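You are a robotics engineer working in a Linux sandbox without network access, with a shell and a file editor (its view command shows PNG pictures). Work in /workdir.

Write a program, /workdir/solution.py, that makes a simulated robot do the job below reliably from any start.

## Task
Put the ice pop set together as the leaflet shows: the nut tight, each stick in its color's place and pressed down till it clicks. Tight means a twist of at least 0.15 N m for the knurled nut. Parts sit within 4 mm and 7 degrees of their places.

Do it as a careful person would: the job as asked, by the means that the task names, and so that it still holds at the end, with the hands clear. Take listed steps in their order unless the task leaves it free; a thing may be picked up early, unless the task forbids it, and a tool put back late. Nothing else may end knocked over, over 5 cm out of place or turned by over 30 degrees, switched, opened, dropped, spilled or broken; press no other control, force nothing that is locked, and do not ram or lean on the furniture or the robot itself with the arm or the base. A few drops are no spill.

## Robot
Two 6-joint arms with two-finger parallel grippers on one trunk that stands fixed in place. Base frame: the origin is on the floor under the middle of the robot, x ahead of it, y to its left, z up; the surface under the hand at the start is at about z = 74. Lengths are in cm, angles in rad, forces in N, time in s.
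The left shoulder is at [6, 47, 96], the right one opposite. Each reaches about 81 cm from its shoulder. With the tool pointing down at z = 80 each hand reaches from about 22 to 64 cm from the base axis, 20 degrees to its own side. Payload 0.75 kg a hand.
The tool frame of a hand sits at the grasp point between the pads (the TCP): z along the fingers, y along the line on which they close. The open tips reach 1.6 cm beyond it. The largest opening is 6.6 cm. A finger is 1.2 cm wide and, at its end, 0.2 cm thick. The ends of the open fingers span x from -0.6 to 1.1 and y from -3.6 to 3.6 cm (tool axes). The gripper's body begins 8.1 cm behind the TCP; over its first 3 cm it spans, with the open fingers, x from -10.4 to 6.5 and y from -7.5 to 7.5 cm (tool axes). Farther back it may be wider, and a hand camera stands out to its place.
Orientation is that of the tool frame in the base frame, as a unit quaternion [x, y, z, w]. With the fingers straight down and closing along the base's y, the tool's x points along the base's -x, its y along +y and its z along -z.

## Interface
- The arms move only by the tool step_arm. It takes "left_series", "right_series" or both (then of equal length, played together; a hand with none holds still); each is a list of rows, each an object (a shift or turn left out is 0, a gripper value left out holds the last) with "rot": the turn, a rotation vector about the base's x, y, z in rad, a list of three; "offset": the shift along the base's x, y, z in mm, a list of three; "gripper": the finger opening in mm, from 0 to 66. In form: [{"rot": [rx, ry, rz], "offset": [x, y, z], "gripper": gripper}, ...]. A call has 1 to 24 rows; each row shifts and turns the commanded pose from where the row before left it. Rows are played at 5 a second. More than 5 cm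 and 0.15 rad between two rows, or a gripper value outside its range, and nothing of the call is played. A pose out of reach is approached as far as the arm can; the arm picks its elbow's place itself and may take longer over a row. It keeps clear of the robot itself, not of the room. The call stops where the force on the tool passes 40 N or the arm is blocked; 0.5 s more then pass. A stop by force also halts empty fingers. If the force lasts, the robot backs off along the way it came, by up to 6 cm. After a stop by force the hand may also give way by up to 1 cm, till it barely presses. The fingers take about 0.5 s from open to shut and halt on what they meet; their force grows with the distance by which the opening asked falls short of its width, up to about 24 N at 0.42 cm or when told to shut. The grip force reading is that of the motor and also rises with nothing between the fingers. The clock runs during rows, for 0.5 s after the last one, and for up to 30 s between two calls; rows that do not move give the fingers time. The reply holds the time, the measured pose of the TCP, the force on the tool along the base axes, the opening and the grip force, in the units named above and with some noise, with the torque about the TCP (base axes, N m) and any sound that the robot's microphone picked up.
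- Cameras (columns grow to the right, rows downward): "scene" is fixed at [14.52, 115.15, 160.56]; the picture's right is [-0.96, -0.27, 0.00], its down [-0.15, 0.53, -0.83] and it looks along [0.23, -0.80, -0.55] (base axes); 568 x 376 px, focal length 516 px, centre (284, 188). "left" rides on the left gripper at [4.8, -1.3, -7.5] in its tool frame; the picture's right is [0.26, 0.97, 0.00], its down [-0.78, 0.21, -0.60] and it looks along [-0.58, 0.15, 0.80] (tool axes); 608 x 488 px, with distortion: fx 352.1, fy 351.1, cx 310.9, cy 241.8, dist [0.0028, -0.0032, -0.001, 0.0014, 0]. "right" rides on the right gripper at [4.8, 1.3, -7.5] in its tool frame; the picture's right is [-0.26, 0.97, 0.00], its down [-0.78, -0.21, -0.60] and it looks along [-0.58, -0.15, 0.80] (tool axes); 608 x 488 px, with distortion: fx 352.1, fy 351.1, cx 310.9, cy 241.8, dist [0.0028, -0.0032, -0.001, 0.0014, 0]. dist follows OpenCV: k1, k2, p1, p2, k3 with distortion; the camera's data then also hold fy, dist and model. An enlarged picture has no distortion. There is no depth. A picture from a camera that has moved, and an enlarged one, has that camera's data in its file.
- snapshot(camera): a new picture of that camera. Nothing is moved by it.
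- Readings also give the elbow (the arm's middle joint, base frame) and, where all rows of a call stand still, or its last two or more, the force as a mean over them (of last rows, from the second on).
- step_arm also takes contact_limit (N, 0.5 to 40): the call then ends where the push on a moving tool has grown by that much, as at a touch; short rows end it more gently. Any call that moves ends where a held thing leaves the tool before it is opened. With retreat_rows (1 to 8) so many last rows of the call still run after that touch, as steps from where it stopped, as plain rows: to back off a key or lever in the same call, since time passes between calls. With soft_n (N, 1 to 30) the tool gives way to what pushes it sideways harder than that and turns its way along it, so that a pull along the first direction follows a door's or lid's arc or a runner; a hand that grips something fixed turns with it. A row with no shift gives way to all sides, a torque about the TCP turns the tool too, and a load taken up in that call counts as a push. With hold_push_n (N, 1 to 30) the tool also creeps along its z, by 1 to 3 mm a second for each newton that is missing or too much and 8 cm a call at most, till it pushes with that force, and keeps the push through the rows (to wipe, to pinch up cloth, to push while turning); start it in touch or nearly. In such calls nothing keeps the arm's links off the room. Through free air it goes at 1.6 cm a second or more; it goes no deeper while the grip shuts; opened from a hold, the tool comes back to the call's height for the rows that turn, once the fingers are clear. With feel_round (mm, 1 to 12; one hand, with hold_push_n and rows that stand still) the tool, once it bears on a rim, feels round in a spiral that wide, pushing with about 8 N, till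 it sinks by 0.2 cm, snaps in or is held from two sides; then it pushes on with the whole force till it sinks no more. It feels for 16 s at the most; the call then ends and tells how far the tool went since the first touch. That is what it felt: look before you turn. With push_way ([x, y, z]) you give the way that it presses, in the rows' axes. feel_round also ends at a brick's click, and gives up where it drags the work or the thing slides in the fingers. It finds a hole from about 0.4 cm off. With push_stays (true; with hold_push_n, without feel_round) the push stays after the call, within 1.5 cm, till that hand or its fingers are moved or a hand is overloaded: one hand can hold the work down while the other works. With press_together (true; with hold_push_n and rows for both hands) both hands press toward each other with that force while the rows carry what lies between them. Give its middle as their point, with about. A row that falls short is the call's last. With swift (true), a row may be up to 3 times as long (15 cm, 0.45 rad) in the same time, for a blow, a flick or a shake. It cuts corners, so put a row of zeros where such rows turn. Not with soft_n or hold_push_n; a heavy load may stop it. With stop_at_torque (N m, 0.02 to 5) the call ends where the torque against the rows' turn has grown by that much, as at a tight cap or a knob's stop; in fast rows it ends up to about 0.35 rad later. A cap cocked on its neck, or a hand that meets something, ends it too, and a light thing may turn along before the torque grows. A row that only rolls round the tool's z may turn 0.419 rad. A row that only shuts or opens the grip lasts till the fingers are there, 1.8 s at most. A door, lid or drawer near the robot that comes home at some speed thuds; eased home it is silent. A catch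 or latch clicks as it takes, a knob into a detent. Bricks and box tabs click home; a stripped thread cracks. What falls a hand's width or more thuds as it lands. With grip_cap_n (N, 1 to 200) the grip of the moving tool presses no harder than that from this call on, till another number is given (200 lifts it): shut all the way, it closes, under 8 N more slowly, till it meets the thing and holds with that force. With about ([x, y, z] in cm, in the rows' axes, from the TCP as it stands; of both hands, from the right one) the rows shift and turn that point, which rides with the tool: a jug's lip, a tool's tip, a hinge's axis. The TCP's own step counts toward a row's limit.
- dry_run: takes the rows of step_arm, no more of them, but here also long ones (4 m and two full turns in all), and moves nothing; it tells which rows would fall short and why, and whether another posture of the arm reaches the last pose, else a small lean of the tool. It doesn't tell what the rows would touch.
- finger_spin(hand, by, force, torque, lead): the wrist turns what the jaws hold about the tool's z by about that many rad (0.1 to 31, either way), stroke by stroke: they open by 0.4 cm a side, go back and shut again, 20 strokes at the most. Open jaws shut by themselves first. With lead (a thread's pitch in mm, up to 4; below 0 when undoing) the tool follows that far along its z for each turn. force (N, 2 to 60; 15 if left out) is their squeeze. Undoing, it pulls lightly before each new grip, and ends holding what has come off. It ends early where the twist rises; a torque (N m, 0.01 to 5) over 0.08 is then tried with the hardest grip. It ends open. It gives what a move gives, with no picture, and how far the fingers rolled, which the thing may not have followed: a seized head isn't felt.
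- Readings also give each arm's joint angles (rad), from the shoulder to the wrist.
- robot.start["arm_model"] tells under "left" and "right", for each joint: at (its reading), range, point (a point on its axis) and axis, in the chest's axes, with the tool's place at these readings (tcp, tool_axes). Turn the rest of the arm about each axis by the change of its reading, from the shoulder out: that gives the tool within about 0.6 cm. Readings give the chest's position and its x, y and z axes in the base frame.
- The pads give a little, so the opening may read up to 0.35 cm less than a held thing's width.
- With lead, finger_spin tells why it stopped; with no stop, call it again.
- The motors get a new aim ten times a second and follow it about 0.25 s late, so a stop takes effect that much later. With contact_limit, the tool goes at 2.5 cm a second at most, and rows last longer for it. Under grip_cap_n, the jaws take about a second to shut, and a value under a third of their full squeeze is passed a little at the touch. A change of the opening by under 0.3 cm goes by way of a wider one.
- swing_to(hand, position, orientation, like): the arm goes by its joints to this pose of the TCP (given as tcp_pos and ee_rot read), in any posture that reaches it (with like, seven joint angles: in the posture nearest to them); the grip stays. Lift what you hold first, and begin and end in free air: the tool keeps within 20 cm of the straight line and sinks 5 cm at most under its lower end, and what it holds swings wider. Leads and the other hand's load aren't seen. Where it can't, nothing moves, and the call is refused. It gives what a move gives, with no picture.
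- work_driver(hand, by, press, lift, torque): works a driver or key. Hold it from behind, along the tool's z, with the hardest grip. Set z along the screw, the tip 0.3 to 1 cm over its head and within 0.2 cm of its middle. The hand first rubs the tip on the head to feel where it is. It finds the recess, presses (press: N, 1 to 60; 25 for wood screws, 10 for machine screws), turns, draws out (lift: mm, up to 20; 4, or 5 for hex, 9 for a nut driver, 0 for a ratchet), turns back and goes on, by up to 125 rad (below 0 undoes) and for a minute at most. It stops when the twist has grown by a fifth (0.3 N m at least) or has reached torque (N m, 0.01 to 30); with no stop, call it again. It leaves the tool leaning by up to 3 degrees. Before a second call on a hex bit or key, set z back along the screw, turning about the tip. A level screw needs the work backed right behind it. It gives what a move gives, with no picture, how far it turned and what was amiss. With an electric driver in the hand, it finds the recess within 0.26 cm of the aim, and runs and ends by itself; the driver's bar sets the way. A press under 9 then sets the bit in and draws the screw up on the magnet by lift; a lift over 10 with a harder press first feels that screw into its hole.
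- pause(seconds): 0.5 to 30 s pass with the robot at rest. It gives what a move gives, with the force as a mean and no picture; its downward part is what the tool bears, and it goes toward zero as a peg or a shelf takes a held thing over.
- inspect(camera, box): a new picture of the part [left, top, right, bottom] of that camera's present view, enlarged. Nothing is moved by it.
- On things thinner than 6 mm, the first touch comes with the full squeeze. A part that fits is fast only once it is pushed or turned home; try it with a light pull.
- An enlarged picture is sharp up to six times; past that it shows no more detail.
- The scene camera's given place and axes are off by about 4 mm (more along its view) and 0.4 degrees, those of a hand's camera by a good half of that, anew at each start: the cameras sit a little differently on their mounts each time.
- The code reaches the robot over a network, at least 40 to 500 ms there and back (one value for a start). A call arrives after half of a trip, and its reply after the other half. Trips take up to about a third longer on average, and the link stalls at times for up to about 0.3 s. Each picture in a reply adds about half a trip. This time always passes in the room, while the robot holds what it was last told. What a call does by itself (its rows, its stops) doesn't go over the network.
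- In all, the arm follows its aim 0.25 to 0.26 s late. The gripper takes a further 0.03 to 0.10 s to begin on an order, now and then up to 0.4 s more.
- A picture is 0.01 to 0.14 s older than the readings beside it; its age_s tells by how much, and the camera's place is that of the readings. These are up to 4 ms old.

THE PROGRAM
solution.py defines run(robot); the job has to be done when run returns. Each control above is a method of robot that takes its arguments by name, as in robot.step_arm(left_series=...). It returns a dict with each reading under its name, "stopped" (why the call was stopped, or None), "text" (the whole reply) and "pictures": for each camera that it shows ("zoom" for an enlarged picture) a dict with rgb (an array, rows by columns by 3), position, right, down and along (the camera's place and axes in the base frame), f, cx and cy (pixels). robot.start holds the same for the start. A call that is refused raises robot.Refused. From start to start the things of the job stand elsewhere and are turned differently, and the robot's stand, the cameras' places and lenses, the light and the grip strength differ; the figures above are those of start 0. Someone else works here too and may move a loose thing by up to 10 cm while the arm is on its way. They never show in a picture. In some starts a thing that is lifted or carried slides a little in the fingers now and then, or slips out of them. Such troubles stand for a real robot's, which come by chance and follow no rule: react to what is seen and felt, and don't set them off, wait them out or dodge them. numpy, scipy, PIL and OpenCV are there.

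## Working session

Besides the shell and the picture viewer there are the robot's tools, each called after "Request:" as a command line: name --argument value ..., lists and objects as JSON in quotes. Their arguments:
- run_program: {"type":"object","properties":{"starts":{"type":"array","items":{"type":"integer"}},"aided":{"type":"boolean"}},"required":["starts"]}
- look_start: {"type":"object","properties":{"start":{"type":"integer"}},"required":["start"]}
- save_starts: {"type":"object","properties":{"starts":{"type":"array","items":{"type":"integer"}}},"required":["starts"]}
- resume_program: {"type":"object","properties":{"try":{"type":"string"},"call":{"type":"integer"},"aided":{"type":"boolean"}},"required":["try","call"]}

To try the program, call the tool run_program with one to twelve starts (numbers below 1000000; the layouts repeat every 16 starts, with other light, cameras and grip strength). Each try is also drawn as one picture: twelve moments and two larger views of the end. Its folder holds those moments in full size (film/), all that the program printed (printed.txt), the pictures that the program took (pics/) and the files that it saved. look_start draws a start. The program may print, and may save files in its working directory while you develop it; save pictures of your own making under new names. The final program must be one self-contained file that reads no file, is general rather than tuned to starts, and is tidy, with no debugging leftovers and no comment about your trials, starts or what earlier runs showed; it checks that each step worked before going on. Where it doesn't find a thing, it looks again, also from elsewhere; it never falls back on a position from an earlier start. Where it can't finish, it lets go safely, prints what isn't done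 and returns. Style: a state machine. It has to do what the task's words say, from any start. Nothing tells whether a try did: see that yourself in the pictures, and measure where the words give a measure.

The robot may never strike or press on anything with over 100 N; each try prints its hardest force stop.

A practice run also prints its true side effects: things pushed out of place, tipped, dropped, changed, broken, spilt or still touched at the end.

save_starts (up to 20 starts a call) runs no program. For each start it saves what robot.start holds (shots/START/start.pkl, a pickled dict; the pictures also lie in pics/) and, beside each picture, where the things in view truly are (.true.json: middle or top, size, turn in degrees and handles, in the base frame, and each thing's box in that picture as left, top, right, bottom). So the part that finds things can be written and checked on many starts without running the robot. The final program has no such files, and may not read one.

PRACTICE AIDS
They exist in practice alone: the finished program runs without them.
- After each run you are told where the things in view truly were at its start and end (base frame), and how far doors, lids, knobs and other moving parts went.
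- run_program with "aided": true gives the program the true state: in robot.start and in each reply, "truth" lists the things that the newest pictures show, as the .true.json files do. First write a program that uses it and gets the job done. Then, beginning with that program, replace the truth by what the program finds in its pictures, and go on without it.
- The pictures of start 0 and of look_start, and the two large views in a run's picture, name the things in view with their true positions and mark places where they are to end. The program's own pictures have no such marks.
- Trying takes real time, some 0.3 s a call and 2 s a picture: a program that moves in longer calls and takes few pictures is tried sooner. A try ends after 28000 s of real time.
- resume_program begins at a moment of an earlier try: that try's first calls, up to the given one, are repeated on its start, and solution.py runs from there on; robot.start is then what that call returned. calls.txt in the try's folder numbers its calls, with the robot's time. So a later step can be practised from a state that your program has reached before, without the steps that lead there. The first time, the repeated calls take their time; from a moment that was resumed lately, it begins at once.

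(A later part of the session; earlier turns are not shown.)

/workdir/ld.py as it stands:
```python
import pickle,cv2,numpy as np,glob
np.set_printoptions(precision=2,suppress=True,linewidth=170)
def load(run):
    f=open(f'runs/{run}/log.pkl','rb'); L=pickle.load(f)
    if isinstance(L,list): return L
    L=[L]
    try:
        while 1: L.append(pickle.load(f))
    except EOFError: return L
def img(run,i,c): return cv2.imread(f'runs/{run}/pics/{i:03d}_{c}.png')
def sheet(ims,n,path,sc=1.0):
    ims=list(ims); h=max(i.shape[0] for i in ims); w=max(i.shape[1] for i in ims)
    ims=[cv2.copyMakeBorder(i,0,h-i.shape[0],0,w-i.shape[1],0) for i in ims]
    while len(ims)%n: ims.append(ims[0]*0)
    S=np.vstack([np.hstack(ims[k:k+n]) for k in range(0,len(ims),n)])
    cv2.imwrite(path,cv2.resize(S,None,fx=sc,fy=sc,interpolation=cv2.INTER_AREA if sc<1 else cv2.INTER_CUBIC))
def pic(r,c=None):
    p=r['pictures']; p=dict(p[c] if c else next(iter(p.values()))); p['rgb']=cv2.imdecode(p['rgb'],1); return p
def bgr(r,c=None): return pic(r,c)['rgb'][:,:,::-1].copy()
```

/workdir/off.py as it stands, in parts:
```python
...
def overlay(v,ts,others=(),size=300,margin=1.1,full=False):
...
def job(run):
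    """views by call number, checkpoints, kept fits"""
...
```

Request:
run_program --starts '[62,73,74,75,76,77,79,83]'

```text
start 62: the program ran to its end; ended at 1285 s after 753 calls; force stops 0; side effects: none; picture: runs/030_start62/film.png
truly, at the start (base frame, cm): ice pop stand middle [57.6, 0.5, 78.3], turned -90.0 degrees; slotted frame middle [61.4, 29.0, 77.2], turned -90.0 degrees; ice pop mold middle [37.9, 36.6, 78.4], turned -1.0 degrees; ice pop mold middle [42.6, 46.1, 78.4], turned 145.0 degrees; ice pop mold middle [36.8, 25.9, 78.4], turned 87.0 degrees; ice pop mold middle [58.4, 49.6, 78.4], turned -87.0 degrees; ice pop mold middle [40.7, 11.8, 78.4], turned 61.0 degrees; ice pop mold middle [73.5, 27.2, 78.4], turned -120.0 degrees; knurled nut middle [74.3, -26.5, 74.8], turned 157.0 degrees; blue pop stick middle [39.7, -20.2, 76.8], turned 81.0 degrees; purple pop stick middle [66.3, -13.3, 76.8], turned -95.0 degrees; pink pop stick middle [48.5, 1.2, 75.6], turned 121.0 degrees; pink pop stick middle [50.0, -31.3, 76.3], turned 5.0 degrees; purple pop stick middle [43.3, -28.6, 75.8], turned -101.0 degrees; blue pop stick middle [42.0, -6.2, 76.8], turned 88.0 degrees; stick drying board middle [53.6, -27.0, 77.2], turned -90.0 degrees
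truly, at the end (base frame, cm): ice pop stand middle [45.5, 63.6, 78.3], turned 90.0 degrees; slotted frame middle [45.5, 63.7, 82.4], turned -90.0 degrees; ice pop mold middle [41.9, 70.2, 80.1], turned 90.0 degrees; ice pop mold middle [49.0, 70.4, 80.1], turned -90.0 degrees; ice pop mold middle [42.0, 56.9, 80.1], turned -89.0 degrees; ice pop mold middle [49.1, 63.7, 80.1], turned -90.0 degrees; ice pop mold middle [49.1, 57.0, 80.1], turned -90.0 degrees; ice pop mold middle [42.0, 63.6, 80.1], turned 90.0 degrees; knurled nut middle [45.5, 63.6, 82.5], turned -134.0 degrees; blue pop stick middle [42.0, 57.0, 83.9], turned 90.0 degrees; purple pop stick middle [49.2, 63.7, 83.9], turned 90.0 degrees; pink pop stick middle [41.9, 70.1, 83.9], turned -89.0 degrees; pink pop stick middle [49.1, 56.9, 84.0], turned -89.0 degrees; purple pop stick middle [42.0, 63.6, 83.9], turned -90.0 degrees; blue pop stick middle [49.1, 70.4, 83.9], turned 91.0 degrees; purple t-shirt middle [48.9, -55.7, 77.1], its own corners (two of the hem, then the upper outer ends) [[43.3, -63.6, 74.2], [41.2, -46.2, 74.5], [48.0, -49.1, 74.1], [48.9, -57.8, 74.1]], the middle of its top edge [50.7, -48.2, 74.6], 19% lying open
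The nut has taken a twist of 0.35 N m.
STICKS: the stick is not where it was
lacks []

start 73: the program ran to its end; ended at 2079 s after 994 calls; force stops 0; side effects: none; picture: runs/030_start73/film.png
truly, at the start (base frame, cm): ice pop stand middle [50.6, -6.4, 78.3], turned -90.0 degrees; slotted frame middle [57.6, 24.8, 77.2], turned -91.0 degrees; ice pop mold middle [38.5, 42.7, 75.5], turned 179.0 degrees; ice pop mold middle [32.8, 17.5, 78.4], turned -38.0 degrees; ice pop mold middle [35.5, 5.6, 78.4], turned -34.0 degrees; ice pop mold middle [47.0, 32.2, 78.9], turned -91.0 degrees; ice pop mold middle [61.2, 8.6, 78.4], turned -173.0 degrees; ice pop mold middle [38.4, -8.3, 78.4], turned 173.0 degrees; knurled nut middle [61.2, -18.6, 74.8], turned -92.0 degrees; blue pop stick middle [64.7, -14.9, 76.8], turned -78.0 degrees; purple pop stick middle [35.8, -19.0, 76.8], turned 108.0 degrees; pink pop stick middle [40.2, -13.4, 75.8], turned 144.0 degrees; pink pop stick middle [37.6, -40.9, 76.8], turned -69.0 degrees; purple pop stick middle [70.1, -33.4, 76.8], turned 10.0 degrees; blue pop stick middle [44.3, -29.9, 77.3], turned 61.0 degrees; stick drying board middle [48.6, -32.0, 77.2], turned -90.0 degrees
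truly, at the end (base frame, cm): ice pop stand middle [41.7, 63.1, 78.3], turned 91.0 degrees; slotted frame middle [41.6, 63.1, 82.4], turned 91.0 degrees; ice pop mold middle [45.3, 63.1, 80.1], turned 91.0 degrees; ice pop mold middle [45.1, 69.9, 80.1], turned 91.0 degrees; ice pop mold middle [38.2, 56.4, 80.1], turned 91.0 degrees; ice pop mold middle [45.4, 56.6, 80.1], turned 91.0 degrees; ice pop mold middle [38.0, 63.1, 80.1], turned 91.0 degrees; ice pop mold middle [37.9, 69.6, 80.1], turned 91.0 degrees; knurled nut middle [41.7, 63.1, 82.5], turned -24.0 degrees; blue pop stick middle [38.3, 56.4, 83.9], turned 92.0 degrees; purple pop stick middle [38.0, 63.0, 83.9], turned 91.0 degrees; pink pop stick middle [38.0, 69.6, 83.9], turned -89.0 degrees; pink pop stick middle [45.5, 56.6, 83.9], turned 91.0 degrees; purple pop stick middle [45.4, 63.1, 84.0], turned -89.0 degrees; blue pop stick middle [45.1, 69.8, 83.9], turned 91.0 degrees; purple t-shirt middle [43.9, -60.7, 77.1], its own corners (two of the hem, then the upper outer ends) [[38.3, -68.6, 74.2], [36.1, -51.2, 74.5], [43.0, -54.1, 74.1], [43.9, -62.9, 74.1]], the middle of its top edge [45.6, -53.3, 74.6], 19% lying open
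The nut has taken a twist of 0.35 N m.
MOLDS: the frame is not where it was
STICKS: the frame is not where it was
RECOVER: the stick did not stay where it was put
lacks []

start 74: the program ran to its end; ended at 1530 s after 723 calls; force stops 0; side effects: none; picture: runs/030_start74/film.png
truly, at the start (base frame, cm): ice pop stand middle [46.9, -0.9, 78.3], turned -88.0 degrees; slotted frame middle [51.8, 28.3, 77.2], turned -90.0 degrees; ice pop mold middle [29.6, 18.4, 78.4], turned 78.0 degrees; ice pop mold middle [33.6, 3.9, 78.4], turned -69.0 degrees; ice pop mold middle [32.1, 11.3, 78.4], turned -84.0 degrees; ice pop mold middle [41.0, 35.6, 78.9], turned -90.0 degrees; ice pop mold middle [41.3, 49.5, 78.4], turned -98.0 degrees; ice pop mold middle [60.5, 1.3, 78.4], turned -99.0 degrees; knurled nut middle [41.3, -42.2, 74.8], turned 33.0 degrees; blue pop stick middle [30.5, -35.6, 76.8], turned -91.0 degrees; purple pop stick middle [31.5, -20.9, 76.8], turned -147.0 degrees; pink pop stick middle [60.6, -36.4, 76.8], turned -90.0 degrees; pink pop stick middle [58.2, -25.3, 75.8], turned -68.0 degrees; purple pop stick middle [59.9, -17.7, 75.8], turned -127.0 degrees; blue pop stick middle [36.1, -41.6, 75.4], turned 92.0 degrees; mold drying board middle [45.0, 28.4, 75.5], turned -90.0 degrees
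truly, at the end (base frame, cm): ice pop stand middle [39.6, 68.5, 78.3], turned -89.0 degrees; slotted frame middle [39.7, 68.4, 82.4], turned 91.0 degrees; ice pop mold middle [36.2, 61.8, 80.1], turned -89.0 degrees; ice pop mold middle [36.1, 75.0, 80.1], turned 91.0 degrees; ice pop mold middle [43.1, 75.2, 80.1], turned 91.0 degrees; ice pop mold middle [43.3, 61.8, 80.1], turned 91.0 degrees; ice pop mold middle [36.0, 68.4, 80.1], turned -89.0 degrees; ice pop mold middle [43.3, 68.4, 80.1], turned -89.0 degrees; knurled nut middle [39.6, 68.5, 82.5], turned -102.0 degrees; blue pop stick middle [36.2, 61.8, 83.9], turned 91.0 degrees; purple pop stick middle [36.0, 68.5, 83.9], turned 92.0 degrees; pink pop stick middle [43.4, 61.9, 83.9], turned 91.0 degrees; pink pop stick middle [36.0, 75.0, 83.9], turned 91.0 degrees; purple pop stick middle [43.3, 68.5, 83.9], turned 91.0 degrees; blue pop stick middle [43.1, 75.1, 84.0], turned -89.0 degrees; purple t-shirt middle [38.9, -55.7, 77.1], its own corners (two of the hem, then the upper outer ends) [[33.3, -63.6, 74.2], [31.1, -46.2, 74.5], [38.0, -49.1, 74.1], [38.9, -57.9, 74.1]], the middle of its top edge [40.7, -48.2, 74.6], 19% lying open
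The nut has taken a twist of 0.34 N m.
MOLDS: stopped in row 1 (left hand): the held thing left the tool; the commanded pose is now the measured one
lacks []

start 75: the program ran to its end; ended at 1186 s after 663 calls; force stops 0; side effects: none; picture: runs/030_start75/film.png
truly, at the start (base frame, cm): ice pop stand middle [47.6, 5.5, 78.3], turned -90.0 degrees; slotted frame middle [51.4, 34.0, 77.2], turned -90.0 degrees; ice pop mold middle [32.4, 18.6, 78.4], turned -139.0 degrees; ice pop mold middle [29.8, 2.9, 78.4], turned -124.0 degrees; ice pop mold middle [39.0, 54.6, 78.4], turned -96.0 degrees; ice pop mold middle [58.6, 16.8, 78.4], turned 28.0 degrees; ice pop mold middle [28.8, 38.0, 78.4], turned 68.0 degrees; ice pop mold middle [40.6, 26.8, 78.9], turned -90.0 degrees; knurled nut middle [38.5, -27.9, 75.3], turned 116.0 degrees; blue pop stick middle [40.9, -9.2, 75.8], turned -116.0 degrees; purple pop stick middle [33.7, -18.9, 75.8], turned -90.0 degrees; pink pop stick middle [33.7, -4.1, 76.8], turned 40.0 degrees; pink pop stick middle [28.7, 10.6, 76.8], turned 179.0 degrees; purple pop stick middle [61.8, -12.8, 76.8], turned -74.0 degrees; blue pop stick middle [30.1, -10.8, 76.8], turned 78.0 degrees; stick drying board middle [43.9, -23.0, 77.2], turned -80.0 degrees
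truly, at the end (base frame, cm): ice pop stand middle [37.5, 73.8, 78.3], turned -91.0 degrees; slotted frame middle [37.6, 73.8, 82.4], turned 89.0 degrees; ice pop mold middle [41.2, 67.3, 80.1], turned -91.0 degrees; ice pop mold middle [41.3, 80.5, 80.1], turned 89.0 degrees; ice pop mold middle [33.8, 67.2, 80.1], turned -91.0 degrees; ice pop mold middle [34.0, 73.8, 80.1], turned 89.0 degrees; ice pop mold middle [41.2, 73.8, 80.1], turned -91.0 degrees; ice pop mold middle [34.1, 80.6, 80.1], turned 89.0 degrees; knurled nut middle [37.5, 73.8, 82.5], turned 54.0 degrees; blue pop stick middle [33.8, 67.2, 84.0], turned -90.0 degrees; purple pop stick middle [34.0, 73.7, 83.9], turned -91.0 degrees; pink pop stick middle [34.1, 80.6, 84.0], turned 90.0 degrees; pink pop stick middle [41.1, 67.2, 83.9], turned 89.0 degrees; purple pop stick middle [41.2, 73.8, 83.9], turned 88.0 degrees; blue pop stick middle [41.4, 80.4, 84.0], turned -91.0 degrees; purple t-shirt middle [38.9, -50.7, 77.1], its own corners (two of the hem, then the upper outer ends) [[33.3, -58.6, 74.2], [31.1, -41.2, 74.5], [38.0, -44.1, 74.1], [38.9, -52.9, 74.1]], the middle of its top edge [40.6, -43.3, 74.6], 19% lying open
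The nut has taken a twist of 0.35 N m.
lacks []

start 76: the program ran to its end; ended at 1432 s after 848 calls; force stops 0; side effects: none; picture: runs/030_start76/film.png
truly, at the start (base frame, cm): ice pop stand middle [56.2, 14.3, 78.3], turned -125.0 degrees; slotted frame middle [56.4, 44.0, 77.2], turned -90.0 degrees; ice pop mold middle [45.0, 61.2, 75.5], turned 18.0 degrees; ice pop mold middle [33.8, 38.7, 78.4], turned -64.0 degrees; ice pop mold middle [35.6, 63.9, 78.4], turned -171.0 degrees; ice pop mold middle [37.7, 21.2, 78.4], turned -30.0 degrees; ice pop mold middle [32.3, 30.4, 78.4], turned -74.0 degrees; ice pop mold middle [32.7, 49.2, 78.4], turned -92.0 degrees; knurled nut middle [38.5, -23.8, 74.8], turned 174.0 degrees; blue pop stick middle [36.0, 10.2, 76.8], turned 116.0 degrees; purple pop stick middle [32.1, -2.9, 76.8], turned -91.0 degrees; pink pop stick middle [45.6, -11.2, 76.3], turned 106.0 degrees; pink pop stick middle [68.4, -24.8, 76.8], turned -14.0 degrees; purple pop stick middle [51.4, -23.3, 80.3], turned -135.0 degrees; blue pop stick middle [67.9, -10.9, 76.8], turned 28.0 degrees; mold drying board middle [49.6, 44.0, 75.5], turned -90.0 degrees
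truly, at the end (base frame, cm): ice pop stand middle [44.7, 74.3, 78.3], turned 1.0 degrees; slotted frame middle [44.8, 74.2, 82.4], turned 1.0 degrees; ice pop mold middle [44.7, 77.9, 80.1], turned 1.0 degrees; ice pop mold middle [38.1, 77.7, 80.1], turned 1.0 degrees; ice pop mold middle [51.3, 78.0, 80.1], turned -179.0 degrees; ice pop mold middle [51.6, 70.8, 80.1], turned 1.0 degrees; ice pop mold middle [38.4, 70.6, 80.1], turned 1.0 degrees; ice pop mold middle [44.8, 70.7, 80.1], turned -179.0 degrees; knurled nut middle [44.7, 74.3, 82.5], turned 77.0 degrees; blue pop stick middle [51.6, 70.8, 83.9], turned 1.0 degrees; purple pop stick middle [44.8, 70.7, 84.0], turned 1.0 degrees; pink pop stick middle [51.2, 78.0, 83.9], turned -178.0 degrees; pink pop stick middle [38.4, 70.6, 83.9], turned -179.0 degrees; purple pop stick middle [44.7, 77.8, 83.9], turned 1.0 degrees; blue pop stick middle [38.2, 77.7, 84.0], turned -178.0 degrees; purple t-shirt middle [43.9, -40.7, 77.1], its own corners (two of the hem, then the upper outer ends) [[38.3, -48.6, 74.2], [36.1, -31.2, 74.5], [43.0, -34.1, 74.1], [43.9, -42.9, 74.1]], the middle of its top edge [45.6, -33.3, 74.6], 19% lying open
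The nut has taken a twist of 0.35 N m.
STICKS: the stick is not in the fingers as it should be
RECOVER: the stick is not in the fingers as it should be
RECOVER: the stick is not in the fingers as it should be
lacks []

start 77: the program ran to its end; ended at 1476 s after 767 calls; force stops 0; side effects: none; picture: runs/030_start77/film.png
truly, at the start (base frame, cm): ice pop stand middle [40.1, 6.6, 78.3], turned -107.0 degrees; slotted frame middle [51.4, 34.0, 77.2], turned -90.0 degrees; ice pop mold middle [28.4, 39.1, 78.4], turned 78.0 degrees; ice pop mold middle [34.6, 34.0, 78.9], turned -90.0 degrees; ice pop mold middle [28.6, 23.6, 78.4], turned 16.0 degrees; ice pop mold middle [34.8, 51.2, 78.4], turned 63.0 degrees; ice pop mold middle [40.6, 34.0, 78.9], turned -90.0 degrees; ice pop mold middle [59.7, 9.9, 78.4], turned 136.0 degrees; knurled nut middle [32.3, -19.8, 74.8], turned 147.0 degrees; blue pop stick middle [58.6, -7.5, 76.8], turned 90.0 degrees; purple pop stick middle [59.9, 0.3, 76.8], turned -22.0 degrees; pink pop stick middle [36.7, -41.0, 75.6], turned 67.0 degrees; pink pop stick middle [68.2, -22.1, 76.8], turned -6.0 degrees; purple pop stick middle [35.6, -23.7, 76.4], turned -88.0 degrees; blue pop stick middle [35.2, -6.6, 76.7], turned 102.0 degrees; stick drying board middle [44.1, -20.3, 77.2], turned -88.0 degrees
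truly, at the end (base frame, cm): ice pop stand middle [39.5, 69.5, 78.3], turned 90.0 degrees; slotted frame middle [39.5, 69.6, 82.4], turned 90.0 degrees; ice pop mold middle [35.9, 69.7, 80.1], turned -90.0 degrees; ice pop mold middle [36.0, 63.1, 80.1], turned 90.0 degrees; ice pop mold middle [43.2, 76.1, 80.1], turned 89.0 degrees; ice pop mold middle [35.9, 76.2, 80.1], turned 90.0 degrees; ice pop mold middle [43.1, 62.9, 80.1], turned 90.0 degrees; ice pop mold middle [43.2, 69.6, 80.1], turned 90.0 degrees; knurled nut middle [39.5, 69.5, 82.5], turned 102.0 degrees; blue pop stick middle [36.0, 63.0, 83.9], turned -89.0 degrees; purple pop stick middle [43.2, 69.7, 83.9], turned 90.0 degrees; pink pop stick middle [36.0, 76.3, 83.9], turned -91.0 degrees; pink pop stick middle [43.1, 63.0, 83.9], turned -89.0 degrees; purple pop stick middle [35.9, 69.6, 83.9], turned -90.0 degrees; blue pop stick middle [43.2, 76.0, 84.0], turned -90.0 degrees; purple t-shirt middle [38.9, -50.7, 77.0], its own corners (two of the hem, then the upper outer ends) [[33.3, -58.6, 74.2], [31.1, -41.2, 74.5], [38.2, -44.1, 74.1], [38.9, -52.9, 74.1]], the middle of its top edge [40.8, -43.4, 74.2], 19% lying open
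The nut has taken a twist of 0.35 N m.
STICKS: stopped in row 24 (right hand): the held thing left the tool; the commanded pose is now the measured one
lacks []

start 79: the program ran to its end; ended at 1986 s after 1025 calls; force stops 0; side effects: none; picture: runs/030_start79/film.png
truly, at the start (base frame, cm): ice pop stand middle [55.7, -2.5, 78.3], turned -5.0 degrees; slotted frame middle [56.4, 19.0, 77.2], turned -90.0 degrees; ice pop mold middle [34.0, 28.1, 78.4], turned -178.0 degrees; ice pop mold middle [34.7, -14.4, 78.4], turned -117.0 degrees; ice pop mold middle [57.5, -20.0, 78.4], turned 170.0 degrees; ice pop mold middle [32.8, 19.7, 78.4], turned -134.0 degrees; ice pop mold middle [32.6, 11.0, 78.4], turned 95.0 degrees; ice pop mold middle [38.7, 36.8, 78.4], turned 38.0 degrees; knurled nut middle [40.8, -16.3, 74.8], turned 88.0 degrees; blue pop stick middle [62.8, -36.3, 75.8], turned 85.0 degrees; purple pop stick middle [40.1, -22.7, 76.8], turned 69.0 degrees; pink pop stick middle [37.4, -53.1, 76.8], turned -166.0 degrees; pink pop stick middle [35.9, 4.9, 76.8], turned 122.0 degrees; purple pop stick middle [36.9, -19.5, 76.8], turned 72.0 degrees; blue pop stick middle [70.3, -38.6, 75.8], turned 12.0 degrees; stick drying board middle [48.0, -36.2, 77.2], turned -90.0 degrees
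truly, at the end (base frame, cm): ice pop stand middle [45.0, 55.9, 78.3], turned -90.0 degrees; slotted frame middle [45.0, 55.9, 82.4], turned 90.0 degrees; ice pop mold middle [48.6, 62.5, 80.1], turned -90.0 degrees; ice pop mold middle [41.3, 55.8, 80.1], turned 90.0 degrees; ice pop mold middle [48.5, 55.9, 80.1], turned -90.0 degrees; ice pop mold middle [48.7, 49.3, 80.1], turned 90.0 degrees; ice pop mold middle [41.5, 62.6, 80.1], turned -90.0 degrees; ice pop mold middle [41.5, 49.3, 80.1], turned 90.0 degrees; knurled nut middle [45.0, 55.9, 82.5], turned 160.0 degrees; blue pop stick middle [48.6, 62.5, 83.9], turned -90.0 degrees; purple pop stick middle [41.3, 55.8, 83.9], turned -89.0 degrees; pink pop stick middle [48.7, 49.3, 83.9], turned 91.0 degrees; pink pop stick middle [41.5, 62.6, 84.0], turned 91.0 degrees; purple pop stick middle [48.5, 55.8, 84.0], turned -89.0 degrees; blue pop stick middle [41.5, 49.3, 83.9], turned 91.0 degrees; purple t-shirt middle [43.9, -65.7, 77.1], its own corners (two of the hem, then the upper outer ends) [[38.3, -73.6, 74.2], [36.1, -56.2, 74.5], [43.0, -59.1, 74.1], [43.9, -67.9, 74.1]], the middle of its top edge [45.6, -58.3, 74.6], 19% lying open
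STAND: stopped in row 9 (right hand): the held thing left the tool; the commanded pose is now the measured one
The nut has taken a twist of 0.39 N m.
MOLDS: the mold is not where it was
STICKS: stopped in row 7 (right hand): the held thing left the tool; the commanded pose is now the measured one
lacks []

start 83: the program ran to its end; ended at 1462 s after 834 calls; force stops 0; side effects: none; picture: runs/030_start83/film.png
truly, at the start (base frame, cm): ice pop stand middle [50.6, 1.6, 78.3], turned 11.0 degrees; slotted frame middle [53.1, 28.2, 77.2], turned -88.0 degrees; ice pop mold middle [30.4, 44.4, 78.4], turned 111.0 degrees; ice pop mold middle [28.1, 27.2, 78.4], turned -94.0 degrees; ice pop mold middle [44.5, 10.5, 75.7], turned -162.0 degrees; ice pop mold middle [42.1, 50.9, 78.4], turned -100.0 degrees; ice pop mold middle [42.3, 27.9, 78.9], turned -88.0 degrees; ice pop mold middle [30.4, -3.8, 78.4], turned -25.0 degrees; knurled nut middle [28.4, -20.4, 74.8], turned 139.0 degrees; blue pop stick middle [27.3, -6.2, 76.8], turned 145.0 degrees; purple pop stick middle [30.4, 13.8, 76.8], turned 117.0 degrees; pink pop stick middle [42.3, -5.2, 77.6], turned 83.0 degrees; pink pop stick middle [37.6, -32.2, 76.3], turned -108.0 degrees; purple pop stick middle [58.5, -40.8, 76.8], turned -89.0 degrees; blue pop stick middle [55.5, -29.8, 75.7], turned -111.0 degrees; mold drying board middle [46.3, 28.1, 75.5], turned -88.0 degrees
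truly, at the end (base frame, cm): ice pop stand middle [34.6, 74.5, 78.3], turned -86.0 degrees; slotted frame middle [34.6, 74.5, 82.4], turned 94.0 degrees; ice pop mold middle [38.6, 68.2, 80.1], turned -86.0 degrees; ice pop mold middle [37.7, 81.4, 80.1], turned 93.0 degrees; ice pop mold middle [38.2, 74.6, 80.1], turned 94.0 degrees; ice pop mold middle [31.1, 74.2, 80.1], turned -86.0 degrees; ice pop mold middle [31.6, 67.7, 80.1], turned 94.0 degrees; ice pop mold middle [30.5, 80.8, 80.1], turned 94.0 degrees; knurled nut middle [34.6, 74.5, 82.5], turned -39.0 degrees; blue pop stick middle [37.7, 81.4, 84.0], turned 95.0 degrees; purple pop stick middle [38.2, 74.7, 83.9], turned -85.0 degrees; pink pop stick middle [30.5, 80.8, 83.9], turned -86.0 degrees; pink pop stick middle [38.6, 68.2, 83.9], turned -86.0 degrees; purple pop stick middle [31.1, 74.2, 83.9], turned -85.0 degrees; blue pop stick middle [31.6, 67.7, 84.0], turned -86.0 degrees; purple t-shirt middle [38.9, -55.7, 77.1], its own corners (two of the hem, then the upper outer ends) [[33.3, -63.6, 74.2], [31.1, -46.2, 74.5], [38.0, -49.1, 74.1], [38.9, -57.9, 74.1]], the middle of its top edge [40.6, -48.3, 74.6], 19% lying open
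The nut has taken a twist of 0.36 N m.
STICKS: stopped in row 9 (left hand): the held thing left the tool; the commanded pose is now the measured one
lacks []
```

```bash
cd /workdir; for s in 73 76; do echo == $s; grep -B5 -A1 "TROUBLE" runs/030_start$s/trace.txt | grep -v STATE | cut -c1-135; done; echo misses; for d in runs/030_*; do awk '/sink mold 4.50/{gsub(/[\[\]]/," "); if($NF>5.4) n++} END{printf "%d ", n}' $d/trace.txt; done
```

```text
== 73
[392] locate mold 0.80 37.07 [ 0.    0.04 -0.51 -0.    0.02  0.03]
[399] grip mold neck 2.50 2.50 [-0.21 -0.07  0.2  -0.02 -0.    0.1 ]
[401] load mold 0.55 28.82 [-0.26 -0.58 -0.09 -0.09  0.03 -0.15] 2.50
[404] load mold 0.60 28.99 [-0.17  0.48 -0.67  0.1   0.03  0.19] 2.50
[404] locate frame 0.43 61.34 [ 0.03 -0.1   0.19  0.06 -0.03  0.03]
[404] TROUBLE the frame is not where it was
--
[816] meet 0.79 [ 1.25 -1.64 -0.27  0.01  0.07  0.19]
[823] grip stick handle 1.16 1.04 [-0.37 -0.13  0.53 -0.02 -0.18 -0.12]
[826] load stick 0.67 9.11 [ 1.87 -2.18 -0.41 -0.22 -0.01 -0.12] 1.04
[829] load stick 0.72 9.11 [0.53 0.54 0.35 0.11 0.01 0.01] 1.04
[829] locate frame 0.39 15.90 [-0.16  0.19 -0.01 -0.04 -0.06  0.03]
[829] TROUBLE the frame is not where it was
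[838] load stick 0.67 8.66 [-0.88 -5.6   0.5  -0.02  0.   -0.14] 1.04
[842] sink stick 0.90 [0.11 0.18 0.86]
[843] sink stick -0.15 [0.24 0.09 0.49]
[850] again stick 0.25 [-35.21   8.69   4.92   0.19   0.8   -0.01]
[850] TROUBLE the stick did not stay where it was put
== 76
[589] seize stick blue [35.48 10.16 76.73] right blade 0.30 tilt 19.44 then 60.00 cost 1.87 [0.  0.  3.5]
[591] locate stick blue 0.74 12.65 [-0.02 -0.04 -7.51  0.14 -0.32 -0.  ]
[596] grip stick blade 0.30 0.18 [ 0.08 -0.12  0.06 -0.06 -0.02  0.04]
[598] load at first 0.00
[598] load stick 0.12 1.94 [ 0.11 -1.67  0.04 -0.08  0.19 -0.04] 0.18
[598] TROUBLE the stick is not in the fingers as it should be
[605] load at first 0.00
[605] load stick 0.20 2.29 [-5.71 -1.13  0.11 -0.05  0.23 -0.12] 0.18
[605] TROUBLE the stick is not in the fingers as it should be
[608] load at first 0.00
[608] load stick 0.00 0 [0. 0. 0. 0. 0. 0.] 0.18
[608] TROUBLE the stick is not in the fingers as it should be
misses
0 0 0 1 0 0 0 0 
```

```bash
cd /workdir && export OMP_NUM_THREADS=1 && cat > t66.py <<'EOF'
from off import *
ims=[]
for run,cs in (('030_start73',(404,829)),('030_start76',(591,598,605,608))):
    g,V,P,K=job(run)
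    for c in cs:
        ts=[t for k in K if k[0]==c for t in k[2]]
        ims.append(overlay(V[c],ts,full=1))
sheet(ims,3,'v/a.png',.8)
EOF
python t66.py; grep "locate frame" runs/030_start73/trace.txt | awk '{printf "%s ",$4}'
```

```text
0.85 0.76 0.69 0.73 0.73 0.74 0.73 0.72 0.73 0.75 0.67 0.75 0.77 0.66 0.71 0.43 0.53 0.76 0.68 0.78 0.77 0.60 0.67 0.61 0.39 0.52 0.61 
```

View /workdir/v/a.png

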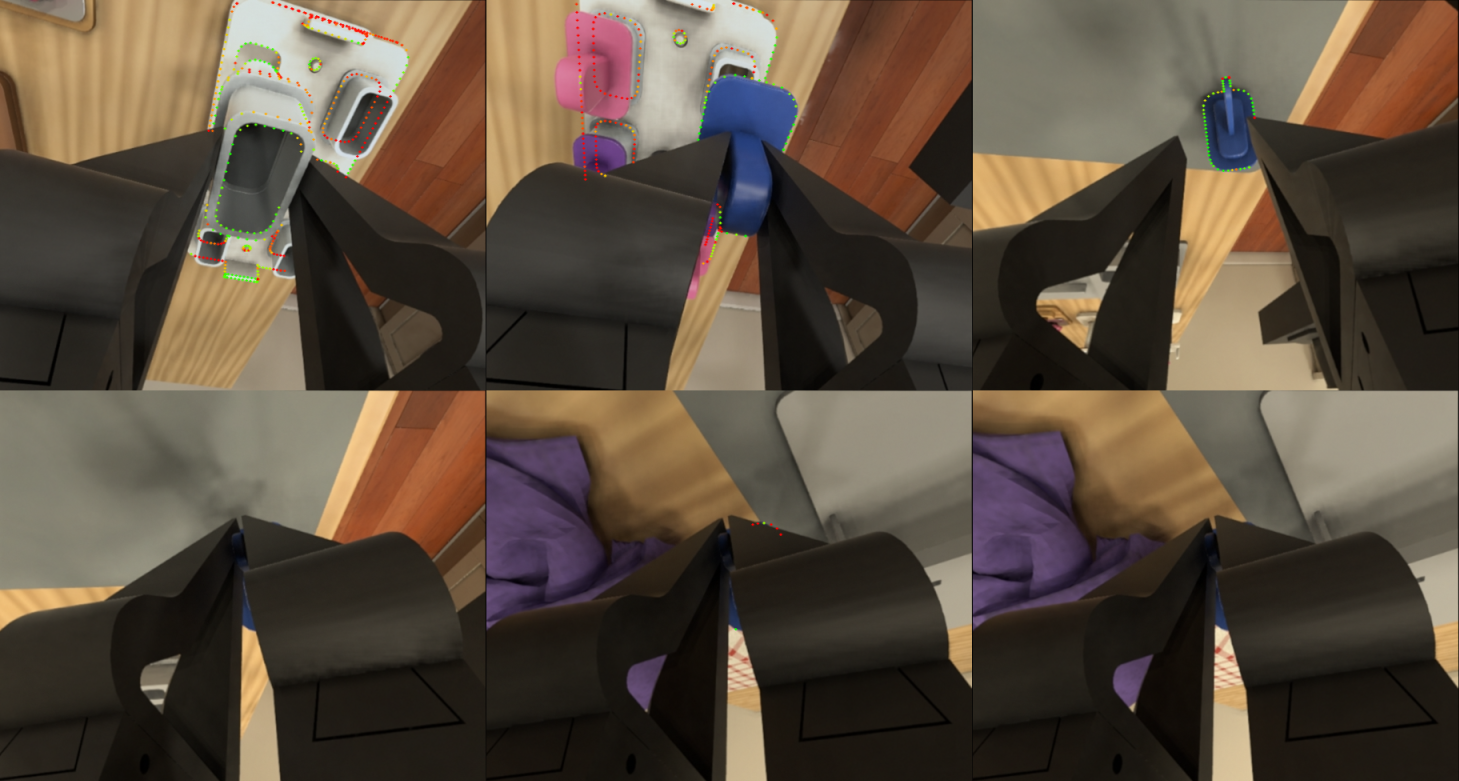

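```bash
cd /workdir && ls && cat fin.sh mk.sh && wc -l src/*.py && cat src/l_hands.py
```

```text
e1.py
ed.py
exp
fin.sh
ld.py
lst.py
m2.py
m3.py
m4.py
m5.py
m6.py
m7.py
m8.py
m9.py
measure.py
mk.sh
mv.py
off.py
pics
r13.sh
r6.sh
runs
shots
solution.py
src
src_016
src_019
src_020
src_021
src_024
src_026
src_027
src_029
src_030
st.py
start0
t1.py
t10.py
t11.py
t12.py
t13.py
t14.py
t15.py
t16.py
t2.py
t20.py
t21.py
t22.py
t23.py
t24.py
t25.py
t26.py
t27.py
t28.py
t29.py
t3.py
t30.py
t31.py
t32.py
t33.py
t34.py
t35.py
t36.py
t37.py
t38.py
t39.py
t4.py
t40.py
t41.py
t42.py
t43.py
t44.py
t45.py
t46.py
t47.py
t48.py
t49.py
t5.py
t50.py
t51.py
t52.py
t53.py
t54.py
t55.py
t56.py
t57.py
t58.py
t59.py
t6.py
t60.py
t61.py
t62.py
t63.py
t64.py
t65.py
t66.py
t67.py
t68.py
t69.py
t7.py
t70.py
t71.py
t8.py
t9.py
truecam.py
v
wrapl.py
cat src/*.py | grep -v '#DEBUG$' > solution.py; python -c "import solution"; wc -l solution.py
# mk.sh [limit] [stop state] [resume run] [call]
cat src/*.py exp/rec.py exp/main.py > solution.py; echo "LIMIT=${1:-80}; STOP='${2:-}'; RESUME=('${3:-}',${4:-0})" >> solution.py; python -c "import solution"
    82 src/a_geo.py
   130 src/b_shape.py
    33 src/c_parts.py
    56 src/d_kin.py
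   235 src/e_arm.py
   123 src/f_view.py
   158 src/g_fit.py
   128 src/h_calib.py
   266 src/i_find.py
   143 src/j_room.py
   306 src/k_grasp.py
   326 src/l_hands.py
   568 src/m_job.py
  2554 total
# ---------------------------------------------------------------- handling things

EMPTY = .1
# Where a part is tried on its pins, one after the other: shifts along x and y, and a turn.
PECKS = [(0, 0, 0)] * 2 + [(*(rot(EZ * 2.4 * k) @ EX)[:2] * (.07 + .01 * k), (k % 3 - 1) * .04 * k * DEG)
                           for k in range(13)]
# How a load may have moved in the fingers, a little or a lot: turns about and shifts along the tool's axes.
SLIDES = [step * size for step in np.diag([.1, .12, .1, .5, .1, .5]) for size in (-4, -3, -2, -1, 1, 2, 3, 4)]
SWINGS = [np.array([0, angle, 0, x, 0, z]) for angle in np.linspace(-1.6, 1.6, 15) for x in (-1, 0, 1)
          for z in (-1, 0, 1, 2)]


def parking(arm):
    return around_shoulder(arm, .55, 32, 28, 0., -.2)


def centred(in_hand):
    """A load's pose in the hand, with its axis put midway between the pads."""
    axis = in_hand[:3, 2]
    return pose(rot(np.cross(axis, unit(axis * [1, 0, 1]))) @ in_hand[:3, :3], in_hand[:3, 3] * [1, 0, 1])


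class Hands:
    """Carries out what the planner has chosen, and checks each move by sight and touch."""

    def __init__(self, rig, room):
        self.rig, self.room = rig, room

    @staticmethod
    def bulk(arm):
        """Points on the hand and on its load, in the tool frame."""
        points = hand_points(WIDEST)[0]
        return np.vstack([points, apply(arm.in_hand, arm.held.shape.cloud)]) if arm.held else points

    def raised(self, arm, T, floor):
        """A pose with the hand and its load above a level; it is drawn toward the shoulder if it has to be."""
        inward = arm.link.shoulder + unit((T[:3, 3] - arm.link.shoulder) * [1, 1, 0]) * 40 - T[:3, 3]
        upright = unit(np.cross(T[:3, 2], -EZ)) * tilt_of(T)
        for pull, right in sorted(itertools.product(np.linspace(0, 1, 11), repeat=2), key=lambda s: s[0] + 2 * s[1]):
            goal = moved(T, np.r_[upright * right, inward * [pull, pull, 0]])
            goal = shift(z=max(floor - apply(goal, self.bulk(arm))[:, 2].min(), 0)) @ goal
            if arm.reaches(goal):
                break
        return goal

    def climb(self, arm, low, floor):
        """The way from a pose up above a level; a load that could roll off is taken well in from the table's edge."""
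        high = self.raised(arm, low, floor)
        if arm.held and arm.held.shape.radius < 10:
            from_edge = apply(high @ arm.in_hand, arm.held.shape.middle)[0] - self.room.front
            inland = shift(x=max(INLAND - from_edge, 0)) @ high
            for share in (0, .35, .7, 1):
                corner = moved(low, delta(low, high) * share)
                way = [moved(corner, delta(corner, inland) * t) for t in np.linspace(0, 1, 8)]
                points = np.vstack([apply(T, self.bulk(arm)) for T in way[1:]])
                gap = self.room.distances(points, self.room.but(arm.held)).min()
                if gap > 1.5 and arm.reaches(*way, slack=LEAST_SLACK):
                    return [corner, inland]
        return [high]

    def travel(self, arm, goal, opening=None):
        """Goes to a pose over the top of the things on the way."""
        start = arm.tool
        line = np.linspace(start[:2, 3], goal[:2, 3], 20)
        passed = [thing for thing in self.room.but(arm.held) if norm(line - thing.middle[:2], axis=1).min() < 22]
        floor = 2.5 + max([TABLE + 9] + [apply(thing.pose, thing.shape.cloud)[:, 2].max() for thing in passed])
        for extra in range(0, 10, 2):
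            up, down = (self.climb(arm, T, floor + extra) for T in (start, goal))
            postures = arm.path(arm.solve(up[-1]), arm.solve(down[-1]), 5.)
            if min(apply(arm.link.forward(q), self.bulk(arm))[:, 2].min() for q in postures) > floor - 1:
                break
        if not arm.aim_known:
            arm.move(*up)
            arm.find_aim()
            up = up[-1:]
        arm.bias = np.zeros(6)
        arm.move(*up, *down[::-1], goal, pace=3. if arm.held else 4.5, opening=opening)

    def park(self, arm):
        if norm(arm.tool[:3, 3] - parking(arm)[:3, 3]) > 4:
            self.travel(arm, parking(arm), None if arm.held else WIDEST)

    def make_room(self, arm, point):
        """Parks the other arm if it is anywhere near the way to a point."""
        other = self.rig.right if arm is self.rig.left else self.rig.left
        if norm(np.linspace(arm.tool[:2, 3], point[:2], 9) - other.tool[:2, 3], axis=1).min() < 36:
            self.park(other)

    def locate(self, thing, views, reach=.8, free=RESTING, shoves=(), riders=()):
        """Corrects the place of a thing that rests where it was seen, or has moved by about one of these shoves."""
        others, riders = self.room.but(thing, *riders), [(rider, inv(thing.pose) @ rider.pose) for rider in riders]
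        seen = fit(thing, views, reach, free, others, riders=riders)
        for shove in shoves:
            if seen.score > .64:
                break
            guess = fit(thing.at(thing.pose @ shove), views, 2., free, others, riders=riders)
            if guess.score > max(seen.score + .08, .55) and guess.in_view > 15:
                NOTE('shoved', seen.score, guess.score) #DEBUG
                seen = guess
        NOTE('locate', thing.name, thing.colour, seen.score, seen.in_view, delta(thing.pose, seen.pose) / [DEG, DEG, DEG, 1, 1, 1], keep=[seen]) #DEBUG
        if seen.score < min(.45, .1 * seen.in_view - .2):
            raise Trouble(f'the {thing.name} is not where it was')
        thing.pose = seen.pose

    def check_boards(self, view):
        """Sees that the boards in view are still where they were found; each of them is doubted but once."""
        for board in self.room.things:
            near = norm(board.middle - view.tool[:3, 3]) < 30
            if board.shape in (MOLD_BOARD, STICK_BOARD) and board.score > .5 and near:
                seen = fit(board, [view], .5, RESTING, self.room.but(board))
                if seen.in_view > 40 and seen.score < .28:
                    board.score = seen.score
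                    raise Trouble(f'the {board.name} is not where it was')

    def inspect_load(self, arm, reach=.8):
        """Finds how the load sits in the fingers, also if it has slid or turned; gives the view that showed it."""
        view, thing = arm.look(), arm.held
        if arm.opening < EMPTY:
            raise Trouble(f'the {thing.name} has slipped out of the fingers')
        loose = np.r_[np.array([.2, .2, .2] if thing.shape is NUT else [4, 12, 4]) * DEG, .4, .2, .4]

        def slid(step, within=reach):
            T = view.tool @ between_pads(moved(np.eye(4), step)) @ arm.in_hand
            return fit(thing.at(T), [view], within, loose, axes=view.tool[:3, :3])

        def likelihood(guess):
            return support(guess, view) - 14 * angle_between(guess.pose[:3, 2], (view.tool @ arm.in_hand)[:3, 2])

        seen = slid(np.zeros(6))
        if thing.shape is MOLD:
            # Its rim and its flange give many parallel lines, which match at more than one lean.
            seen = max([seen] + [slid(np.r_[EY * lean * DEG, 0, 0, 0], .4) for lean in (0, -7, 7)], key=likelihood)
        NOTE('load at first', seen.score) if seen.score < .5 else 0 #DEBUG
        for steps, doubtful, in_view in ((SLIDES, .5, 0), (SWINGS, .42, 6)):
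            if seen.score < doubtful:
                better = [guess for guess in map(slid, steps)
                          if guess.score > seen.score + .1 and guess.in_view > in_view]
                seen = max(better, key=lambda guess: guess.score, default=seen)
        NOTE('load', thing.name, seen.score, seen.in_view, delta(arm.in_hand, inv(view.tool) @ seen.pose) / [DEG, DEG, DEG, 1, 1, 1], arm.opening, keep=[seen]) #DEBUG
        if seen.score < .25:
            raise Trouble(f'the {thing.name} is not in the fingers as it should be')
        in_hand = inv(view.tool) @ seen.pose
        arm.in_hand, thing.pose = centred(in_hand) if thing.shape is MOLD else in_hand, seen.pose
        return view

    def close_on(self, arm, thing, grasp, way):
        """Goes in from the standoff and shuts the fingers."""
        goal = thing.pose @ grasp.tool
        arm.move(pose(None, way * .46) @ goal, pace=2.)
        arm.settle(pose(None, way * .46) @ goal, tolerance=.15)
        for short in (0, .35):
            arm.move(pose(None, unit(way) * short) @ goal, pace=1.)
            arm.settle(pose(None, unit(way) * short) @ goal, tolerance=.15, tries=2)
            excess = arm.grip(0) - grasp.width
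            NOTE('grip', thing.name, grasp.part, grasp.width, arm.opening, delta(goal, arm.tool) / [DEG, DEG, DEG, 1, 1, 1]) #DEBUG
            if arm.opening > EMPTY and abs(excess) < .62:
                break
            arm.grip(grasp.opening)
            if short or excess < 0:
                raise Trouble(f'the fingers missed the {thing.name}')
        arm.held, arm.in_hand, arm.taken_from = thing, inv(arm.tool) @ thing.pose, thing.pose
        arm.in_hand[1, 3] = inv(grasp.tool)[1, 3]

    def seize(self, choice):
        arm, thing, grasp = choice.arm, choice.thing, choice.grasp
        NOTE('seize', thing.name, thing.colour, thing.middle, arm.side, grasp.part, grasp.width, 'tilt', tilt_of(thing.pose @ grasp.tool) / DEG, 'then', tilt_of((choice.place[0] if len(choice.place) == 2 else choice.place) @ grasp.tool) / DEG, 'cost', choice.cost, choice.way_out) #DEBUG
        self.make_room(arm, thing.middle)
        self.travel(arm, pose(None, choice.way_in) @ thing.pose @ grasp.tool, grasp.opening)
        view = arm.look()
        self.check_boards(view)
        self.locate(thing, [view])
        self.close_on(arm, thing, grasp, choice.way_in)

    def pick(self, choice):
        self.seize(choice)
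        choice.arm.move(pose(None, choice.way_out) @ choice.arm.tool, pace=1.5)
        self.inspect_load(choice.arm)

    @staticmethod
    def holding_at(arm, place, height):
        """The tool's pose that has the load at a height over a place."""
        return shift(z=height) @ place @ inv(arm.in_hand)

    @staticmethod
    def offset(arm, place):
        return (arm.tool @ arm.in_hand - place)[:3, 3]

    def lower(self, arm, place, height, tolerance, point=(0, 0, 0)):
        """Brings the load to a height over its place, with one of its points as exact as asked."""
        goal = self.holding_at(arm, place, height)
        arm.move(goal, pace=1.5)
        arm.settle(goal, apply(arm.in_hand, point), tolerance)

    def sink(self, arm, place, *heights):
        """Lowers the load gently through these heights over its place; tells whether it met nothing on the way."""
        for height in heights:
            arm.move(self.holding_at(arm, place, height), pace=.6)
            NOTE('sink', arm.held.name, height, self.offset(arm, place)) #DEBUG
            if self.offset(arm, place)[2] > height + .9:
                return False
        return True

    def poise(self, arm, place, clear, peck):
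        """Brings the load down to a clear height over its place; gives the step that trims what it is off."""
        x, y, yaw = peck
        start = place @ level(x, y, clear, yaw)
        if not arm.reaches(self.holding_at(arm, start, 0), slack=0):
            raise Trouble(f'the {arm.held.name} cannot be brought to its place as it is held')
        self.lower(arm, start, .55, .07)
        arm.move(self.holding_at(arm, start, 0), pace=.3)
        NOTE('peck', x, y, self.offset(arm, place) @ arm.tool[:3, :3]) #DEBUG
        return -.7 * self.offset(arm, start)

    def put_on_pins(self, arm, sight, clear, stages):
        """Lowers the load onto pins from a clear height; if it lands on top, it is tried again a little to the side.

        sight(view) tells the load's place. A stage is a height to aim for and one that the load has to pass.
        """
        hover = arm.tool
        for peck in PECKS:
            place = sight(self.inspect_load(arm, .5))
            trim, height = self.poise(arm, place, clear, peck), clear
            for aim, mark in stages:
                arm.nudge([trim] + [EZ * (aim - height) / 4] * 4)
                NOTE('  down', aim, self.offset(arm, place) @ arm.tool[:3, :3], self.offset(arm, place)[2], arm.read('ft_force')) #DEBUG
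                trim, height = 0 * trim, aim
                if self.offset(arm, place)[2] > mark:
                    break
            else:
                return place
            arm.move(shift(z=1.5) @ arm.tool, hover, pace=1.)
        raise Trouble(f'the {arm.held.name} does not go on')

    def press_home(self, arm, lead_in, force):
        """Takes these steps, then presses the load ever harder, up to a force; tells whether it snapped in."""
        for steps in [lead_in + [arm.downward * .25] * 3] + [[arm.downward * .3]] * 7:
            arm.nudge(steps)
            NOTE('press', self.rig.snapped, delta(arm.held.DBG, arm.tool @ arm.in_hand) / [DEG, DEG, DEG, 1, 1, 1], arm.read('ft_force')) #DEBUG
            if self.rig.snapped or arm.push > force:
                break
        arm.ease_off()
        return self.rig.snapped

    def let_go(self, arm, spare=1.2):
        """Opens the fingers and draws them back along their length."""
        if arm.held:
            arm.held.pose, arm.held = arm.tool @ arm.in_hand, None
        arm.grip(min(arm.opening + spare, WIDEST))
        backs = [arm.tool @ shift(z=-back) for back in (STANDOFF, 3., 1.5)]
        arm.move(*[T for T in backs if arm.reaches(T, slack=0)][:1], pace=2.)

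    def put_down(self, arm, place):
        thing = arm.held
        self.make_room(arm, place[:3, 3])
        self.travel(arm, self.holding_at(arm, place, 3.5))
        self.check_boards(self.inspect_load(arm, .5))
        self.lower(arm, place, 2., .2)
        if not self.sink(arm, place, .9, -.15):
            self.room.bare &= ~self.room.footprint([thing.at(place)])
            raise Trouble(f'the {thing.name} does not come down to the table')
        self.let_go(arm, 2.)
        thing.pose = place
        self.find_again(arm, thing)

    def drag(self, choice):
        arm, thing = choice.arm, choice.thing
        way = (choice.place - thing.pose)[:3, 3]
        self.seize(choice)
        arm.move(pose(None, way + EZ * .3) @ arm.tool, pace=1.)
        self.let_go(arm, 2.)
        thing.pose = choice.place
        self.find_again(arm, thing)

    def lay_down(self, arm):
        """Lowers the load where it is, till it bears on something, and lets it go."""
        drop = apply(arm.tool, self.bulk(arm))[:, 2].min() - TABLE
        self.rig.play({arm: [{'offset': [0, 0, -drop / 2]}] * 20}, may_stop=True, contact_limit=12)
        arm.lose_aim()
        self.let_go(arm)

    def find_again(self, arm, thing):
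        """Looks from several sides how a thing has come to lie."""
        views = [arm.look()] + self.look_around(arm, thing.middle, 2)
        seen = fit(thing, views, 1.6, FREE, self.room.but(thing))
        NOTE('again', thing.name, seen.score, delta(thing.pose, seen.pose) / [DEG, DEG, DEG, 1, 1, 1], keep=[seen]) #DEBUG
        if seen.score < .45 or not can_rest(seen, self.room.but(thing)):
            raise Trouble(f'the {thing.name} did not stay where it was put')
        thing.pose = righted(seen.pose) if thing.shape in (NUT, STAND) else seen.pose

    def look_around(self, arm, point, count, height=18.):
        """Views of a point from different sides."""
        bearing, views = heading(point - arm.link.shoulder), []
        for spin in np.linspace(-1, 1, count) * (.3 + .45 * count) * (1 if arm.q[5] > 0 else -1):
            for lean in (0, .3, .6):
                T = downward(point * [1, 1, 0] + EZ * (TABLE + height), bearing + spin, lean, bearing)
                back = rot(EZ * (bearing + spin)) @ EX * .45 * (T[2, 3] - point[2]) + rot(EZ * bearing) @ EX * lean * 12
                T = pose(None, -back) @ T
                if arm.reaches(T) and self.room.hand_gap([T], WIDEST, self.room.but(arm.held)) > 1:
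                    self.travel(arm, T, None if arm.held else WIDEST)
                    views.append(arm.look())
                    break
        return views

    def hold_out(self, arm, place):
        """Holds the load at a place in the air; tells whether it still sits in the fingers about as it did."""
        self.make_room(arm, place[:3, 3])
        self.travel(arm, self.holding_at(arm, place, 0))
        self.inspect_load(arm, .5)
        return norm(delta(place, arm.held.pose)[:3]) < 20 * DEG

    def pass_over(self, taking):
        """The left hand takes the right hand's stick by its handle."""
        left, right = self.rig.arms
        stick = right.held
        self.travel(left, stick.pose @ taking.tool @ shift(z=-STANDOFF - 1), taking.opening)
        seen = fit(stick, [left.look()], 1.2, freedom(3, 3, .4, .4))
        NOTE('meet', seen.score, delta(stick.pose, seen.pose) / [DEG, DEG, DEG, 1, 1, 1], keep=[seen]) #DEBUG
        if seen.score < .35:
            raise Trouble('the left hand does not see the stick')
        stick.pose = seen.pose
        self.close_on(left, stick, taking, stick.pose[:3, 2] * STANDOFF)
        left.taken_from = right.taken_from
        self.let_go(right, 2.)
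        self.inspect_load(left)
```

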